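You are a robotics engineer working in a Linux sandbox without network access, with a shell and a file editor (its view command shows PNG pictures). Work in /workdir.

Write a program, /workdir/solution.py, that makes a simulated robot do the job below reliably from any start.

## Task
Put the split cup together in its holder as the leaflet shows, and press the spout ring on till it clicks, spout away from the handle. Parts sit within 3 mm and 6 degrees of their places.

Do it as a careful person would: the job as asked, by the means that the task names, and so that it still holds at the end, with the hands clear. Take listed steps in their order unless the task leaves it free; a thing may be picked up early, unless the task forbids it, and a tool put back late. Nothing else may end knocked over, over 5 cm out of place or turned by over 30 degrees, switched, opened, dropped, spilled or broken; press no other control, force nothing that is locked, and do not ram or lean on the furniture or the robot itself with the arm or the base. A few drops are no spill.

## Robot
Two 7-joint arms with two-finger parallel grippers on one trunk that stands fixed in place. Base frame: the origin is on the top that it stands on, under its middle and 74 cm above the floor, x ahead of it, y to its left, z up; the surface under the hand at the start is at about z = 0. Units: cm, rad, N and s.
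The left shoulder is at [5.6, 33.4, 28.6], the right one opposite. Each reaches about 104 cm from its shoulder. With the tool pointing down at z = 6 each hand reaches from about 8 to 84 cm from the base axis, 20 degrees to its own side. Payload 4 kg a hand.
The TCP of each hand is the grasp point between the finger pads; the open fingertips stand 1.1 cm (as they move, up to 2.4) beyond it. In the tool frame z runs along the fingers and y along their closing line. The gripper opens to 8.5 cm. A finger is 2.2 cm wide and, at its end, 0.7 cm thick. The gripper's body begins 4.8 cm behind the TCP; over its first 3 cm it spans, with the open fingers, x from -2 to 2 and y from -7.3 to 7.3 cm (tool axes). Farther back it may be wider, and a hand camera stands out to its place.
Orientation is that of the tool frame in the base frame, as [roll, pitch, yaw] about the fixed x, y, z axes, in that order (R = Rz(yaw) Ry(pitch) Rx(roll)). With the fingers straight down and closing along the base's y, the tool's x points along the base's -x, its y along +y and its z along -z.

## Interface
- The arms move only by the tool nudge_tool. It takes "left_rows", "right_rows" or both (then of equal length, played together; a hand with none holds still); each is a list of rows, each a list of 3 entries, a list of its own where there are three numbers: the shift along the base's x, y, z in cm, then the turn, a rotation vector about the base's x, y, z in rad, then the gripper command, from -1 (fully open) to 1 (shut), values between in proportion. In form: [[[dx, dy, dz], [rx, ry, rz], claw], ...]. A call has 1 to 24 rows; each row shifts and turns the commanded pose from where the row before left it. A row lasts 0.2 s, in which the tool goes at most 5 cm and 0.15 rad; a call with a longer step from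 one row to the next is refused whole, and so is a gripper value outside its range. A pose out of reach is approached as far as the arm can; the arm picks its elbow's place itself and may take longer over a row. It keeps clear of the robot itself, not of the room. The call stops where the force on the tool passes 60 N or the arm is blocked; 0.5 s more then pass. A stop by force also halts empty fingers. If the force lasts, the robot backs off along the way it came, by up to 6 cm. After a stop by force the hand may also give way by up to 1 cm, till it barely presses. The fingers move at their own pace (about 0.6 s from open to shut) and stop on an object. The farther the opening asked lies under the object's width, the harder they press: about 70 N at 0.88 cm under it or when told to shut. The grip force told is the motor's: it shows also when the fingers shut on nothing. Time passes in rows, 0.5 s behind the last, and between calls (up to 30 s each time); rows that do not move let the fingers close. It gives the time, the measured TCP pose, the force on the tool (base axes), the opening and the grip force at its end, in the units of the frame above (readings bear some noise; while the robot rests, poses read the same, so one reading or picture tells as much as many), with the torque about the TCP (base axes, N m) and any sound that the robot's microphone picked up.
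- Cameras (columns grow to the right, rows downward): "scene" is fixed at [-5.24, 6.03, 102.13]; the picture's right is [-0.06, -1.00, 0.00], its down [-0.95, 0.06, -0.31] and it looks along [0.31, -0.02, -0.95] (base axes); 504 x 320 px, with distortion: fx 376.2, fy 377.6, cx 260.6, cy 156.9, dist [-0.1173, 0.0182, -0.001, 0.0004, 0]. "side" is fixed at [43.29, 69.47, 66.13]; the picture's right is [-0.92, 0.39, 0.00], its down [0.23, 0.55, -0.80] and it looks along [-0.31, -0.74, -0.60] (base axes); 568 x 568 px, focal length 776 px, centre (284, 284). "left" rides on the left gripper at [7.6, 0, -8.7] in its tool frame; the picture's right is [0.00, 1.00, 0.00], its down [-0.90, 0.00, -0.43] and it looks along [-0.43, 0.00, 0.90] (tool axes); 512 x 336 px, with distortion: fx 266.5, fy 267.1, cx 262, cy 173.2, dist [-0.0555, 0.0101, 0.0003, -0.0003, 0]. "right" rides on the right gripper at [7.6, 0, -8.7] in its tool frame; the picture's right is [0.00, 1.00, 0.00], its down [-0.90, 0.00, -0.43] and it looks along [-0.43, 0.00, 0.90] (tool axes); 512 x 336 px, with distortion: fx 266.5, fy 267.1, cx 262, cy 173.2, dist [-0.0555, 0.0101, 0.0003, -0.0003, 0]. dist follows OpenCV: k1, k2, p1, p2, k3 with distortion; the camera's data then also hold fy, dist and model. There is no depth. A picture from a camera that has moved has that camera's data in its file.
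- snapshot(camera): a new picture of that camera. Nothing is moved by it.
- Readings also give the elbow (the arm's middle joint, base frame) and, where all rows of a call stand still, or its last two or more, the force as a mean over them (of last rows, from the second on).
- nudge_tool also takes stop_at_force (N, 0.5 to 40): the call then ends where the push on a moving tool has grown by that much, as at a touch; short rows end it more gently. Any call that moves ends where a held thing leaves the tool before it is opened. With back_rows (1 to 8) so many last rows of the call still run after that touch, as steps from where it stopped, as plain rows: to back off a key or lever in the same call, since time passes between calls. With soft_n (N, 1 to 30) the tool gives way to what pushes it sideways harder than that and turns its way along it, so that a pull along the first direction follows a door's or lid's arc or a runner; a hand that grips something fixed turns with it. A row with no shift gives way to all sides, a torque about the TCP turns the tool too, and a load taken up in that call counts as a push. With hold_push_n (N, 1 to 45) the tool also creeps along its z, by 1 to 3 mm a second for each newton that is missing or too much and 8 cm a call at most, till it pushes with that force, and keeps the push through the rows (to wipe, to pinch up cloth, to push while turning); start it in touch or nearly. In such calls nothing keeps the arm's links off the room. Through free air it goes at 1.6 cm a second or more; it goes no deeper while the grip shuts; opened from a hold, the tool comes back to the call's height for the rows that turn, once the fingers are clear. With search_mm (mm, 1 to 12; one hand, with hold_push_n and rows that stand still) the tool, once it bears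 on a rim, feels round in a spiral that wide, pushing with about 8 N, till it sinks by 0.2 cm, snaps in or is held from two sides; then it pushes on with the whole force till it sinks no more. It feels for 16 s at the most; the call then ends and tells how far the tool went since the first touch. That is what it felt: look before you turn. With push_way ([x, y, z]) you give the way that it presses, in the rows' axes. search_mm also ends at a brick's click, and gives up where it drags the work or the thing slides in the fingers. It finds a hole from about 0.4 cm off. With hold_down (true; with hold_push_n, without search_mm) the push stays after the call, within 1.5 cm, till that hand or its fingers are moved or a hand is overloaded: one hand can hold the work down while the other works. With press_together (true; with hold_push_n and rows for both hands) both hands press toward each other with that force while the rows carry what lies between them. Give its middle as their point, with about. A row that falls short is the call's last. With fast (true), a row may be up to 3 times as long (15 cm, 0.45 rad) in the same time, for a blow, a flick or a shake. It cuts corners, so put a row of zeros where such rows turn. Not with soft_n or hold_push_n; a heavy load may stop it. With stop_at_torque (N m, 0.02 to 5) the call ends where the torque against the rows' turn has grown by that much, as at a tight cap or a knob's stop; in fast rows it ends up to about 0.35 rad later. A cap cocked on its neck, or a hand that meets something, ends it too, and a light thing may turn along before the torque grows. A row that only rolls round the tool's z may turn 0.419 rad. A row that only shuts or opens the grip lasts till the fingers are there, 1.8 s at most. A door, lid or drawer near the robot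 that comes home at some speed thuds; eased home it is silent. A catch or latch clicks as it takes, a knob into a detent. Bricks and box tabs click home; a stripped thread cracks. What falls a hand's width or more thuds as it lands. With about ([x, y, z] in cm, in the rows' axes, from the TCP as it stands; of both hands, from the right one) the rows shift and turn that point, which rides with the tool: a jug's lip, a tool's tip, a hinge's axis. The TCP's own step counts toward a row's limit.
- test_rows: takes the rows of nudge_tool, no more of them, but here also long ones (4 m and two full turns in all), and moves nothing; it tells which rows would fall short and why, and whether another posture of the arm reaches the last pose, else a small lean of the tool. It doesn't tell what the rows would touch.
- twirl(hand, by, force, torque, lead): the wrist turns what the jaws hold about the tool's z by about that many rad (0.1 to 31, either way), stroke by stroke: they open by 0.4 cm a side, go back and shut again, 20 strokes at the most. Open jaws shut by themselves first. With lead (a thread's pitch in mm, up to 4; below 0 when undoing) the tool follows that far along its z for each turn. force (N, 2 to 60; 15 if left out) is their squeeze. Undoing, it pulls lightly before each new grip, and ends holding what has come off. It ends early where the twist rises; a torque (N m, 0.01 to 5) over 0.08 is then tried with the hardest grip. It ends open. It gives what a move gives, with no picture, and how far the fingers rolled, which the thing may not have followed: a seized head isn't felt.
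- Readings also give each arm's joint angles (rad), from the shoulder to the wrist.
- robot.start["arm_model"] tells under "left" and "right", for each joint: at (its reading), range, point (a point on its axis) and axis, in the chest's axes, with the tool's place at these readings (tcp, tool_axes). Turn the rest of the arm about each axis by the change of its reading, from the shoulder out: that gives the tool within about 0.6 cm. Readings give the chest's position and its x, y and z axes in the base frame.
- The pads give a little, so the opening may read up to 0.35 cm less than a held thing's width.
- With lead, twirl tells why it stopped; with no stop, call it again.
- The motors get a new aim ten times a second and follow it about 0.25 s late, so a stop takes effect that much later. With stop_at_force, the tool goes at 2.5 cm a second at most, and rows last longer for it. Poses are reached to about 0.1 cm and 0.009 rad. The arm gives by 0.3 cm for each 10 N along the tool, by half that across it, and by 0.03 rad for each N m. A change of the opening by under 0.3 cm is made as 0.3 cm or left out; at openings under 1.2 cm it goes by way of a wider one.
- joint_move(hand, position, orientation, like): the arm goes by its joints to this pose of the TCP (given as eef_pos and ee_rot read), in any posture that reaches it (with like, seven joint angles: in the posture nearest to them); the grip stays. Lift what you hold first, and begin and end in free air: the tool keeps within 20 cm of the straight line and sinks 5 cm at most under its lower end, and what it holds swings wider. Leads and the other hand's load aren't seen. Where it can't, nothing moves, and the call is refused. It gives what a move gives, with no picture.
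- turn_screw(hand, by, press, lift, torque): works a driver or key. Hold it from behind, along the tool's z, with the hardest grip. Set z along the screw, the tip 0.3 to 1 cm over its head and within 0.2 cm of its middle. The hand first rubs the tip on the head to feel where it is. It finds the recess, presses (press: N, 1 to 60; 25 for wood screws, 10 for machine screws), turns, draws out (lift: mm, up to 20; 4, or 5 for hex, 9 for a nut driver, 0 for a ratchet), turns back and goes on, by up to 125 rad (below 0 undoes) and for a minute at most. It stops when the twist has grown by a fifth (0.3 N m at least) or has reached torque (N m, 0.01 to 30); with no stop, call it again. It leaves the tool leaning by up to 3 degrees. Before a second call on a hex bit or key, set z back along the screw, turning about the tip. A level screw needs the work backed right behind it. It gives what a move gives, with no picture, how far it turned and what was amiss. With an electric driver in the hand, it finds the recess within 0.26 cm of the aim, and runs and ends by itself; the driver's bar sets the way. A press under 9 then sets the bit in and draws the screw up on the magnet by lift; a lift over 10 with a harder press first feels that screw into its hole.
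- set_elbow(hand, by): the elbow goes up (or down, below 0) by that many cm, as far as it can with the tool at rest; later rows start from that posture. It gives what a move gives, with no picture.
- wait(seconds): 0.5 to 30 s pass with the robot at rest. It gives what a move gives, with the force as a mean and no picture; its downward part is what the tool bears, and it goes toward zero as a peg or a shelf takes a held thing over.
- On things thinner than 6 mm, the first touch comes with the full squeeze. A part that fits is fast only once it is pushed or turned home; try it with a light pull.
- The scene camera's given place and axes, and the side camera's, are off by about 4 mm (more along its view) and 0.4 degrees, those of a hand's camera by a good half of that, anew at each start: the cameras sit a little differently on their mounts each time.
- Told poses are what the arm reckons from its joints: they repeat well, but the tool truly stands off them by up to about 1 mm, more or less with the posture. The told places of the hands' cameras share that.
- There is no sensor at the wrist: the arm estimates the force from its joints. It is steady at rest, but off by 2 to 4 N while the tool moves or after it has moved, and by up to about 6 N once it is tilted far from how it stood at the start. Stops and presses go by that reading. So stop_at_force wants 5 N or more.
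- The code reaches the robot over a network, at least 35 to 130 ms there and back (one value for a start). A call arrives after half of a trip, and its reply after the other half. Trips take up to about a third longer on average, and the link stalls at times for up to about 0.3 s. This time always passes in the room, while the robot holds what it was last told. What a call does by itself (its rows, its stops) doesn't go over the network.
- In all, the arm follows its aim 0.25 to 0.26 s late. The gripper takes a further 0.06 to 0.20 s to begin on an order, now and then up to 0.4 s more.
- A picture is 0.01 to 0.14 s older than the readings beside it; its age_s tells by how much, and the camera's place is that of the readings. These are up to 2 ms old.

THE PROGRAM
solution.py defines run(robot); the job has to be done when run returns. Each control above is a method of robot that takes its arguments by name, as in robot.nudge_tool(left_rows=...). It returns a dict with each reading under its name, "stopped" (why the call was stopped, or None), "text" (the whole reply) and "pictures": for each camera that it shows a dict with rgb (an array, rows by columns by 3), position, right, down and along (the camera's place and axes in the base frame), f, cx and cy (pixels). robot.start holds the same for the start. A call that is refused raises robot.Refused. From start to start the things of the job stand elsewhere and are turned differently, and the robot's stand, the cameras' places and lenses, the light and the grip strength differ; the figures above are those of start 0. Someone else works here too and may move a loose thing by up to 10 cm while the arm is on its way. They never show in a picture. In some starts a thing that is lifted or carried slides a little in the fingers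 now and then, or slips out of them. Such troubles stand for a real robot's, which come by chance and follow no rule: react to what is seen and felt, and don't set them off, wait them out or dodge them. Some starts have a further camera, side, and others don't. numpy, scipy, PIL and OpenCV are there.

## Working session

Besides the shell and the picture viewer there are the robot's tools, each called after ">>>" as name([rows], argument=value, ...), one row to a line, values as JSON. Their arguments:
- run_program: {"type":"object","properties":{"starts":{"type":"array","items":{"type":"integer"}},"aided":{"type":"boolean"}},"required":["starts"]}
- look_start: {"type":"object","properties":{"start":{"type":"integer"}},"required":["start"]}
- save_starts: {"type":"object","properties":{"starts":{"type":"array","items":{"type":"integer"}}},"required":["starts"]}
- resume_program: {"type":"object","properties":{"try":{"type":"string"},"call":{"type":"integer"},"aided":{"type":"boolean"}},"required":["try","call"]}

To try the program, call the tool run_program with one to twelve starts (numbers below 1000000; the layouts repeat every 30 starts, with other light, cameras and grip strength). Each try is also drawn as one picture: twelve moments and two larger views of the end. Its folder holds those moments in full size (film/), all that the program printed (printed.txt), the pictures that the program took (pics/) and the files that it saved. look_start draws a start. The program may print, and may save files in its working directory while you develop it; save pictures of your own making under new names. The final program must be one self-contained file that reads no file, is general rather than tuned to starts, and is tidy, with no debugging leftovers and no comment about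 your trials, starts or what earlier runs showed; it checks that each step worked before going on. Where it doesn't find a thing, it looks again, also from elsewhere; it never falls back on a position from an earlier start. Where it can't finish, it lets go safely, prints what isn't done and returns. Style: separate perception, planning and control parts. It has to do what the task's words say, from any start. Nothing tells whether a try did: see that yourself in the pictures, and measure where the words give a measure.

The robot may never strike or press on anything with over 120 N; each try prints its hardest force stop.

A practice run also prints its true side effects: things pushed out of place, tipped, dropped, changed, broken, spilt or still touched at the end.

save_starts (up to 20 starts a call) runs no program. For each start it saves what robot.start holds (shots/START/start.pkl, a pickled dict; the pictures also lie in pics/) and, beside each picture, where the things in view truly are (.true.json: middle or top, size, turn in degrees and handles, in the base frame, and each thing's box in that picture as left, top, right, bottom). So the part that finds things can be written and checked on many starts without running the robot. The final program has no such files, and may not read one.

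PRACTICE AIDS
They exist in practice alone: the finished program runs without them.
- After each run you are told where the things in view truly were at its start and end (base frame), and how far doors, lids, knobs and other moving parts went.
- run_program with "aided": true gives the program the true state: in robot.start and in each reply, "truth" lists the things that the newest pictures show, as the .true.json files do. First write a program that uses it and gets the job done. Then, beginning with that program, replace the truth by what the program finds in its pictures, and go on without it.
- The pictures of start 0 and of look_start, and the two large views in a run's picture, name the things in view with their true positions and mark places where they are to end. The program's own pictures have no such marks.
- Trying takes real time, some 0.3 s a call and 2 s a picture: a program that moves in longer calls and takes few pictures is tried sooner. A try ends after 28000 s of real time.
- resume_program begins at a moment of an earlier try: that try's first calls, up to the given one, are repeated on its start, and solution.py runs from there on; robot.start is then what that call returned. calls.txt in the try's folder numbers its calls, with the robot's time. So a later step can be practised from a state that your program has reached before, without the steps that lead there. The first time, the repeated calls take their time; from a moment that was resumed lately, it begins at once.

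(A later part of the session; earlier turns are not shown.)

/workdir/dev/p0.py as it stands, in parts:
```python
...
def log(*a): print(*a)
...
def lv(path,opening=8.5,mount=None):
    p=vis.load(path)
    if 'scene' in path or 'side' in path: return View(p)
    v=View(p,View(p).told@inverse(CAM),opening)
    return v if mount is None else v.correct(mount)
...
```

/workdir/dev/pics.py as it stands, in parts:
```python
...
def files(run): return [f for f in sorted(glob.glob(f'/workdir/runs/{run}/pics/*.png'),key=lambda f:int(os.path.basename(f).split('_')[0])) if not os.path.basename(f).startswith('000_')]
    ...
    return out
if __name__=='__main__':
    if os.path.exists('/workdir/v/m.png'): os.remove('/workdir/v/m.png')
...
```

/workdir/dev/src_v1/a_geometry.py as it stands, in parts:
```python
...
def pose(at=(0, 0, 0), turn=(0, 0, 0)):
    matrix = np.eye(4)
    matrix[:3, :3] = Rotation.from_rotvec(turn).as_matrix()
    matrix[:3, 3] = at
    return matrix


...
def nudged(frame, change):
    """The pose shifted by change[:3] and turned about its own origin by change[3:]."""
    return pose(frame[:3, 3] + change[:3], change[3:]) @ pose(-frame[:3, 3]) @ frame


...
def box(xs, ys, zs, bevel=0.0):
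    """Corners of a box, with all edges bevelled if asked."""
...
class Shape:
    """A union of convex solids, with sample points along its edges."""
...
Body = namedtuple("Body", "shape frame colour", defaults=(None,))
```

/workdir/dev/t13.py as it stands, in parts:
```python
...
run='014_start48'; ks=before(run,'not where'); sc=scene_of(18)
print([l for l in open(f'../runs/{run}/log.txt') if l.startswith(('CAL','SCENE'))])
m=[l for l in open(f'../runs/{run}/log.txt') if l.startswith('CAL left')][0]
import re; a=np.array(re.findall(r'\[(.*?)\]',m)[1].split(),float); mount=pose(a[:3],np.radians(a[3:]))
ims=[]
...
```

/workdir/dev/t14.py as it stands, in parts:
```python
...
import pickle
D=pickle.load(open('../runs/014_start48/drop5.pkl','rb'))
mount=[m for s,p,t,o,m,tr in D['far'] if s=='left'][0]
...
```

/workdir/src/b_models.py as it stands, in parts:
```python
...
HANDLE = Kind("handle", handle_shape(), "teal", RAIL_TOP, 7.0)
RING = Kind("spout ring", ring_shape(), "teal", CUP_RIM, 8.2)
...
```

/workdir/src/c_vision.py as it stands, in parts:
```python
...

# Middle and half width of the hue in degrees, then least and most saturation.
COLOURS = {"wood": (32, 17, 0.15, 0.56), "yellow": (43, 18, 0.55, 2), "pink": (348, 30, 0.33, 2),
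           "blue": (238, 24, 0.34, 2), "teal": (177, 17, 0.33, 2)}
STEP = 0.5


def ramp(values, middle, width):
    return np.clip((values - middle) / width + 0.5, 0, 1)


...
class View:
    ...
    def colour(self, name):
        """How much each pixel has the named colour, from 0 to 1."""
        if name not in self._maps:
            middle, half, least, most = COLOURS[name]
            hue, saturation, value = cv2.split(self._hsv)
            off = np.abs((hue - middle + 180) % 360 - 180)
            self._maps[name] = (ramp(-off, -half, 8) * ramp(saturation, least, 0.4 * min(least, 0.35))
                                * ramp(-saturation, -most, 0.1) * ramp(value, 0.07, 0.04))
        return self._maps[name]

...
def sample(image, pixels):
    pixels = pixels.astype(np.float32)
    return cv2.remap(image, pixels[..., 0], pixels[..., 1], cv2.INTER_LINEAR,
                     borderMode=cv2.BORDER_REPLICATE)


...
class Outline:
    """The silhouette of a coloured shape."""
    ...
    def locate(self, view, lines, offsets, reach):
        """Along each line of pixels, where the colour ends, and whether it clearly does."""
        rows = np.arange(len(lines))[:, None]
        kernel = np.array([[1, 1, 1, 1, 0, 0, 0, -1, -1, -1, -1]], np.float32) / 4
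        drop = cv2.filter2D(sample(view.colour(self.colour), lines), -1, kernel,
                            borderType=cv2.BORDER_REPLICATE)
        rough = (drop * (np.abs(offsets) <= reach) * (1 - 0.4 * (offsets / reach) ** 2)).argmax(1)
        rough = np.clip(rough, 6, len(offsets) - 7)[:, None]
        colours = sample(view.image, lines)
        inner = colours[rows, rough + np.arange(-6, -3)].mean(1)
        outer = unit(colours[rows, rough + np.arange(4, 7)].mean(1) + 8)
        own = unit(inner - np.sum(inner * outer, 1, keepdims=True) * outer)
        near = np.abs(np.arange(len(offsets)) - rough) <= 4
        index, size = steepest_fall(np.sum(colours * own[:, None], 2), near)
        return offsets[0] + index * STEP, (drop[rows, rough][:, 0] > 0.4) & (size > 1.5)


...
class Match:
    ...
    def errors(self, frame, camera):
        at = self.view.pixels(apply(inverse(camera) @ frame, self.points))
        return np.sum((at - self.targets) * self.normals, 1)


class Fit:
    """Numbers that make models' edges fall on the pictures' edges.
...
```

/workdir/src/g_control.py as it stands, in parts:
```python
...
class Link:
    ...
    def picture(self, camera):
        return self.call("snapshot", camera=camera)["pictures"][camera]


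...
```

View /workdir/v/m.png

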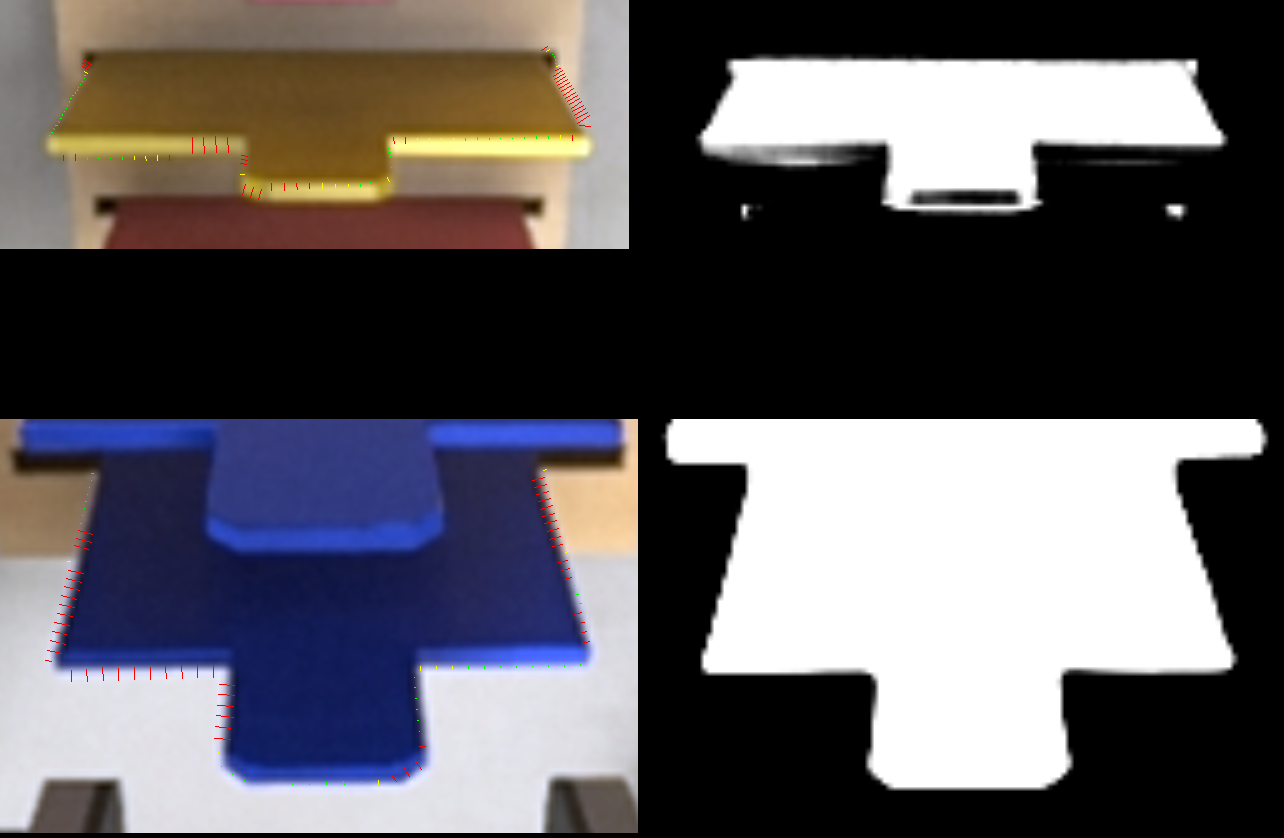

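```bash
cd /workdir/dev && cat > t15.py <<'E'
from p0 import *
import re, pics
def unvec(s): a=np.array(s.split(),float); return pose(a[:3],np.radians(a[3:]))
def cases(run):
    fs=pics.files(run); k=0; mounts={}; known={}; op=4.2
    L=open(f'../runs/{run}/log.txt').read().splitlines()
    for l in L:
        if l.startswith('   #') and ' snapshot ' in l: k+=1
        m=re.search(r' w([\d.]+) j7',l)
        if m: op=float(m.group(1))
        if l.startswith('CAL'): mounts[l.split()[1]]=unvec(re.findall(r'\[(.*?)\]',l)[1])
        if l.startswith('FOLLOW'):
            name=l[7:l.index(' [')]; kind=[x for x in DIVIDERS+[HANDLE,RING] if x.name==name][0]
            f=fs[k-1]; side='left' if 'left' in f else 'right'
            yield kind,f,op,mounts[side],unvec(re.findall(r'\[(.*?)\]',l)[1])
if __name__=='__main__':
  src=open('../src/c_vision.py').read()
  res={}
  for run in sorted(r.split('/')[-1] for r in glob.glob('../runs/013*')+['../runs/014_start48']):
    row={}
    for kind,f,op,mount,fr in cases(run):
        v=lv(f,op,mount); im=v.image.copy(); v.colour(kind.colour)
        others=[]
        if kind in DIVIDERS: others=[Body(box_:=Shape([box((-9,9),(-5.4,5.4),(0,2.1))],5),fr)]
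        for g in (1,1.5,2.2):
            v.image=(255*(np.maximum(im-4,0)/255)**g).astype(np.float32)+4*(g==1)
            fit=Fit([(Outline(kind.shape,kind.colour,others),v)],lambda x:[(nudged(fr,x),v.camera)],(.3,.3,.05,.02,.02,.05))
            e=fit.matches[0].errors(*fit.places[0]); ok=np.abs(e)<2.5
            row.setdefault((kind.colour+kind.name[:1],g),[]).append((fit.support[0],e[ok].mean(),np.median(np.abs(e))))
    print(run[-2:],' | '.join(c+' '+' '.join('%.2f/%+.2f/%.2f'%tuple(np.mean(row[c,g],0)) for g in (1,2.2)) for c in ('yellowy','pinkp','blueb','tealh','teals') if (c,1) in row),flush=True)
    for k_,v_ in row.items(): res.setdefault(k_,[]).extend(v_)
  for k_,v_ in res.items(): print(k_,np.mean(v_,0).round(3))
E
python3 t15.py
```

```text
30 yellowy 0.72/-0.10/0.15 0.73/+0.03/0.27 | pinkp 0.88/+0.05/0.18 0.88/-0.04/0.24 | blueb 0.84/+0.26/0.22 0.81/-0.09/0.20 | tealh 0.85/+0.10/0.11 0.70/-0.35/0.21 | teals 0.84/+0.17/0.22 0.75/+0.11/0.40
31 yellowy 0.74/-0.07/0.25 0.77/-0.15/0.25 | pinkp 0.81/+0.20/0.21 0.82/+0.06/0.23 | blueb 0.75/+0.11/0.28 0.71/-0.41/0.30 | tealh 0.92/-0.04/0.16 0.69/-0.06/0.40 | teals 0.70/+0.04/0.19 0.64/-0.27/0.77
32 yellowy 0.69/+0.28/0.41 0.79/-0.04/0.31 | pinkp 0.86/+0.00/0.24 0.85/-0.19/0.19 | blueb 0.77/+0.34/0.25 0.69/-0.06/0.30 | tealh 0.76/+0.14/0.29 0.59/-0.15/0.29 | teals 0.86/+0.11/0.14 0.77/-0.06/0.29
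33 yellowy 0.71/-0.04/0.23 0.72/+0.08/0.27 | pinkp 0.80/+0.23/0.20 0.82/+0.14/0.22
34 yellowy 0.75/+0.15/0.21 0.79/-0.13/0.25 | pinkp 0.83/-0.13/0.20 0.86/+0.04/0.18 | blueb 0.76/+0.32/0.32 0.71/-0.13/0.32 | tealh 0.99/+0.00/0.11 0.67/-0.17/0.23
35 yellowy 0.72/+0.03/0.24 0.77/+0.07/0.29 | pinkp 0.83/+0.09/0.22 0.82/-0.06/0.25 | blueb 0.88/+0.23/0.23 0.79/-0.08/0.22 | tealh 0.95/+0.07/0.17 0.74/-0.34/0.21 | teals 0.91/+0.06/0.21 0.88/-0.07/0.28
36 yellowy 0.78/+0.11/0.36 0.72/-0.17/0.16 | pinkp 0.87/+0.20/0.15 0.87/-0.11/0.14 | blueb 0.61/+0.30/0.33 0.57/-0.17/0.21 | tealh 0.77/+0.20/0.37 0.51/-0.34/0.41 | teals 0.84/+0.18/0.18 0.82/+0.04/0.21
38 yellowy 0.75/+0.05/0.27 0.74/+0.14/0.27 | pinkp 0.83/+0.02/0.18 0.80/+0.02/0.20 | blueb 0.84/+0.24/0.26 0.80/-0.10/0.23 | tealh 0.77/+0.31/0.34 0.66/-0.43/0.50 | teals 0.82/+0.21/0.20 0.71/+0.19/0.38
39 yellowy 0.73/+0.18/0.36 0.75/+0.30/0.19 | pinkp 0.88/+0.08/0.14 0.87/-0.11/0.18 | blueb 0.89/+0.22/0.22 0.77/+0.07/0.31 | tealh 0.82/+0.17/0.31 0.58/-0.38/0.43 | teals 0.84/+0.21/0.19 0.83/+0.07/0.35
41 yellowy 0.79/+0.09/0.33 0.70/-0.21/0.16 | pinkp 0.87/+0.09/0.20 0.88/-0.08/0.19 | blueb 0.67/+0.12/0.25 0.64/-0.20/0.22 | tealh 0.93/+0.23/0.25 0.51/-0.45/0.34
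42 yellowy 0.73/+0.06/0.28 0.78/+0.00/0.24 | pinkp 0.85/+0.17/0.18 0.84/-0.03/0.19 | blueb 0.84/+0.22/0.31 0.83/-0.16/0.26 | tealh 0.93/+0.08/0.20 0.52/-0.38/0.41 | teals 0.78/+0.27/0.24 0.62/+0.08/0.43
43 yellowy 0.71/+0.07/0.30 0.80/-0.06/0.26 | pinkp 0.84/+0.03/0.17 0.84/+0.00/0.19 | blueb 0.79/+0.17/0.27 0.73/-0.28/0.28 | tealh 0.97/+0.09/0.22 0.60/-0.59/0.41 | teals 0.87/+0.16/0.19 0.83/+0.03/0.26
48 yellowy 0.55/+0.11/0.60 0.70/+0.07/0.39 | pinkp 0.84/+0.04/0.19 0.84/-0.14/0.20 | blueb 0.61/+0.20/0.80 0.67/+0.01/0.28 | tealh 0.91/+0.11/0.13 0.64/-0.05/0.18
('yellowy', 1) [0.728 0.068 0.295]
('yellowy', 1.5) [0.764 0.051 0.296]
('yellowy', 2.2) [ 0.752 -0.01   0.248]
('pinkp', 1) [0.843 0.083 0.19 ]
('pinkp', 1.5) [0.852 0.008 0.147]
('pinkp', 2.2) [ 0.845 -0.038  0.198]
('blueb', 1) [0.771 0.228 0.313]
('blueb', 1.5) [ 0.802 -0.091  0.226]
('blueb', 2.2) [ 0.728 -0.132  0.26 ]
('tealh', 1) [0.871 0.123 0.232]
('tealh', 1.5) [ 0.78  -0.248  0.335]
('tealh', 2.2) [ 0.605 -0.314  0.342]
('teals', 1) [0.817 0.15  0.197]
('teals', 1.5) [0.801 0.151 0.37 ]
('teals', 2.2) [0.748 0.003 0.409]
```

```bash
cd /workdir && cp -r src dev/src_v2 && python3 - <<'E'
import re
p='src/c_vision.py'; s=open(p).read()
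s=s.replace('''# Middle and half width of the hue in degrees, then least and most saturation.
COLOURS = {"wood": (32, 17, 0.15, 0.56), "yellow": (43, 18, 0.55, 2), "pink": (348, 30, 0.33, 2),
           "blue": (238, 24, 0.34, 2), "teal": (177, 17, 0.33, 2)}''','''# Middle and half width of the hue in degrees, then least and most saturation. Yellow pales in bright light.
COLOURS = {"wood": [(32, 17, 0.15, 0.56)], "yellow": [(43, 18, 0.55, 2), (60, 10, 0.33, 2)],
           "pink": [(348, 30, 0.33, 2)], "blue": [(238, 24, 0.34, 2)], "teal": [(177, 17, 0.33, 2)]}''')
s=s.replace('''            middle, half, least, most = COLOURS[name]
            hue, saturation, value = cv2.split(self._hsv)
            off = np.abs((hue - middle + 180) % 360 - 180)
            self._maps[name] = (ramp(-off, -half, 8) * ramp(saturation, least, 0.4 * min(least, 0.35))
                                * ramp(-saturation, -most, 0.1) * ramp(value, 0.07, 0.04))
''','''            hue, saturation, value = cv2.split(self._hsv)
            self._maps[name] = ramp(value, 0.07, 0.04) * np.max(
                [ramp(-np.abs((hue - middle + 180) % 360 - 180), -half, 8) * ramp(-saturation, -most, 0.1)
                 * ramp(saturation, least, 0.4 * min(least, 0.35)) for middle, half, least, most in COLOURS[name]], 0)
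''')
s=s.replace("colours = sample(view.image, lines)\n","colours = 255 * (sample(view.image, lines) / 255) ** GAMMA\n").replace("(size > 1.5)","(size > THR)").replace("STEP = 0.5\n","STEP = 0.5\nGAMMA, THR = 1.0, 1.5\n").replace(".mean(1) + 8)",".mean(1) + PAD)").replace("GAMMA, THR = 1.0, 1.5","GAMMA, THR, PAD = 1.0, 1.5, 8")
open(p,'w').write(s)
s=open('dev/t15.py').read()
s=s.replace("for g in (1,1.5,2.2):","for g in (1,1.3,1.6,2.0):").replace("v.image=(255*(np.maximum(im-4,0)/255)**g).astype(np.float32)+4*(g==1)","import p0; p0.GAMMA=g; p0.THR=1.5*g*(30/255)**(g-1); p0.PAD=255*(8/255)**g").replace("for g in (1,2.2)","for g in (1,1.6)")
open('dev/t15.py','w').write(s)
E
cd dev; python3 t15.py
```

```text
30 yellowy 0.75/-0.08/0.16 0.72/-0.10/0.21 | pinkp 0.88/+0.05/0.18 0.87/-0.05/0.14 | blueb 0.84/+0.26/0.22 0.89/-0.03/0.17 | tealh 0.85/+0.10/0.11 0.83/-0.23/0.19 | teals 0.84/+0.17/0.22 0.83/+0.09/0.26
31 yellowy 0.74/-0.07/0.26 0.77/-0.17/0.30 | pinkp 0.81/+0.20/0.21 0.83/+0.02/0.18 | blueb 0.75/+0.11/0.28 0.84/-0.32/0.32 | tealh 0.91/-0.04/0.16 0.90/-0.19/0.20 | teals 0.70/+0.04/0.19 0.67/-0.12/0.42
32 yellowy 0.81/+0.08/0.25 0.82/-0.04/0.26 | pinkp 0.86/+0.00/0.24 0.86/-0.10/0.14 | blueb 0.77/+0.34/0.25 0.79/-0.03/0.23 | tealh 0.76/+0.14/0.29 0.67/-0.28/0.37 | teals 0.86/+0.10/0.14 0.85/-0.03/0.19
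33 yellowy 0.77/+0.04/0.26 0.77/-0.00/0.31 | pinkp 0.80/+0.23/0.20 0.82/+0.02/0.19
34 yellowy 0.78/+0.14/0.22 0.81/-0.09/0.40 | pinkp 0.83/-0.13/0.20 0.87/-0.03/0.16 | blueb 0.76/+0.32/0.32 0.79/-0.18/0.29 | tealh 0.99/+0.00/0.11 0.86/-0.26/0.25
35 yellowy 0.73/+0.04/0.24 0.75/+0.13/0.28 | pinkp 0.83/+0.09/0.22 0.83/-0.04/0.19 | blueb 0.88/+0.23/0.23 0.86/-0.04/0.19 | tealh 0.95/+0.07/0.17 0.92/-0.17/0.18 | teals 0.91/+0.06/0.21 0.90/-0.00/0.21
36 yellowy 0.79/+0.11/0.36 0.79/-0.10/0.26 | pinkp 0.87/+0.20/0.15 0.87/+0.04/0.12 | blueb 0.61/+0.30/0.33 0.69/-0.12/0.22 | tealh 0.77/+0.19/0.36 0.66/-0.47/0.53 | teals 0.84/+0.18/0.18 0.83/+0.13/0.16
38 yellowy 0.76/+0.10/0.26 0.79/+0.01/0.30 | pinkp 0.83/+0.02/0.18 0.83/+0.03/0.10 | blueb 0.84/+0.24/0.26 0.88/-0.09/0.21 | tealh 0.77/+0.30/0.32 0.85/-0.12/0.26 | teals 0.82/+0.21/0.21 0.77/+0.18/0.24
39 yellowy 0.75/+0.20/0.37 0.79/+0.21/0.39 | pinkp 0.88/+0.08/0.14 0.89/+0.02/0.13 | blueb 0.89/+0.22/0.22 0.86/+0.05/0.25 | tealh 0.82/+0.17/0.31 0.74/-0.46/0.51 | teals 0.84/+0.21/0.19 0.85/+0.13/0.23
41 yellowy 0.78/+0.09/0.33 0.79/-0.14/0.19 | pinkp 0.87/+0.09/0.20 0.87/+0.01/0.12 | blueb 0.67/+0.12/0.25 0.72/-0.07/0.18 | tealh 0.93/+0.23/0.25 0.91/-0.21/0.32
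42 yellowy 0.74/+0.07/0.28 0.80/+0.04/0.28 | pinkp 0.85/+0.17/0.18 0.84/-0.04/0.15 | blueb 0.84/+0.22/0.31 0.86/-0.13/0.19 | tealh 0.93/+0.08/0.20 0.60/-0.42/0.44 | teals 0.78/+0.27/0.25 0.78/+0.15/0.29
43 yellowy 0.71/+0.08/0.31 0.77/+0.04/0.23 | pinkp 0.84/+0.03/0.17 0.88/+0.00/0.17 | blueb 0.79/+0.17/0.27 0.82/-0.22/0.24 | tealh 0.97/+0.09/0.22 0.83/-0.36/0.39 | teals 0.87/+0.17/0.19 0.83/+0.12/0.19
48 yellowy 0.56/+0.12/0.59 0.85/-0.12/0.21 | pinkp 0.84/+0.04/0.19 0.85/-0.11/0.17 | blueb 0.61/+0.20/0.80 0.70/-0.32/0.35 | tealh 0.91/+0.11/0.13 0.84/-0.23/0.25
('yellowy', 1) [0.752 0.07  0.288]
('yellowy', 1.3) [0.771 0.037 0.294]
('yellowy', 1.6) [ 0.785 -0.02   0.28 ]
('yellowy', 2.0) [ 0.766 -0.082  0.278]
('pinkp', 1) [0.843 0.083 0.19 ]
('pinkp', 1.3) [0.858 0.045 0.163]
('pinkp', 1.6) [ 0.855 -0.018  0.152]
('pinkp', 2.0) [ 0.854 -0.035  0.182]
('blueb', 1) [0.771 0.228 0.313]
('blueb', 1.3) [ 0.821 -0.02   0.221]
('blueb', 1.6) [ 0.808 -0.124  0.236]
('blueb', 2.0) [ 0.768 -0.155  0.264]
('tealh', 1) [0.871 0.122 0.232]
('tealh', 1.3) [ 0.854 -0.127  0.275]
('tealh', 1.6) [ 0.771 -0.297  0.344]
('tealh', 2.0) [ 0.682 -0.345  0.422]
('teals', 1) [0.817 0.149 0.197]
('teals', 1.3) [0.806 0.175 0.226]
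('teals', 1.6) [0.796 0.065 0.263]
('teals', 2.0) [0.773 0.1   0.401]
```

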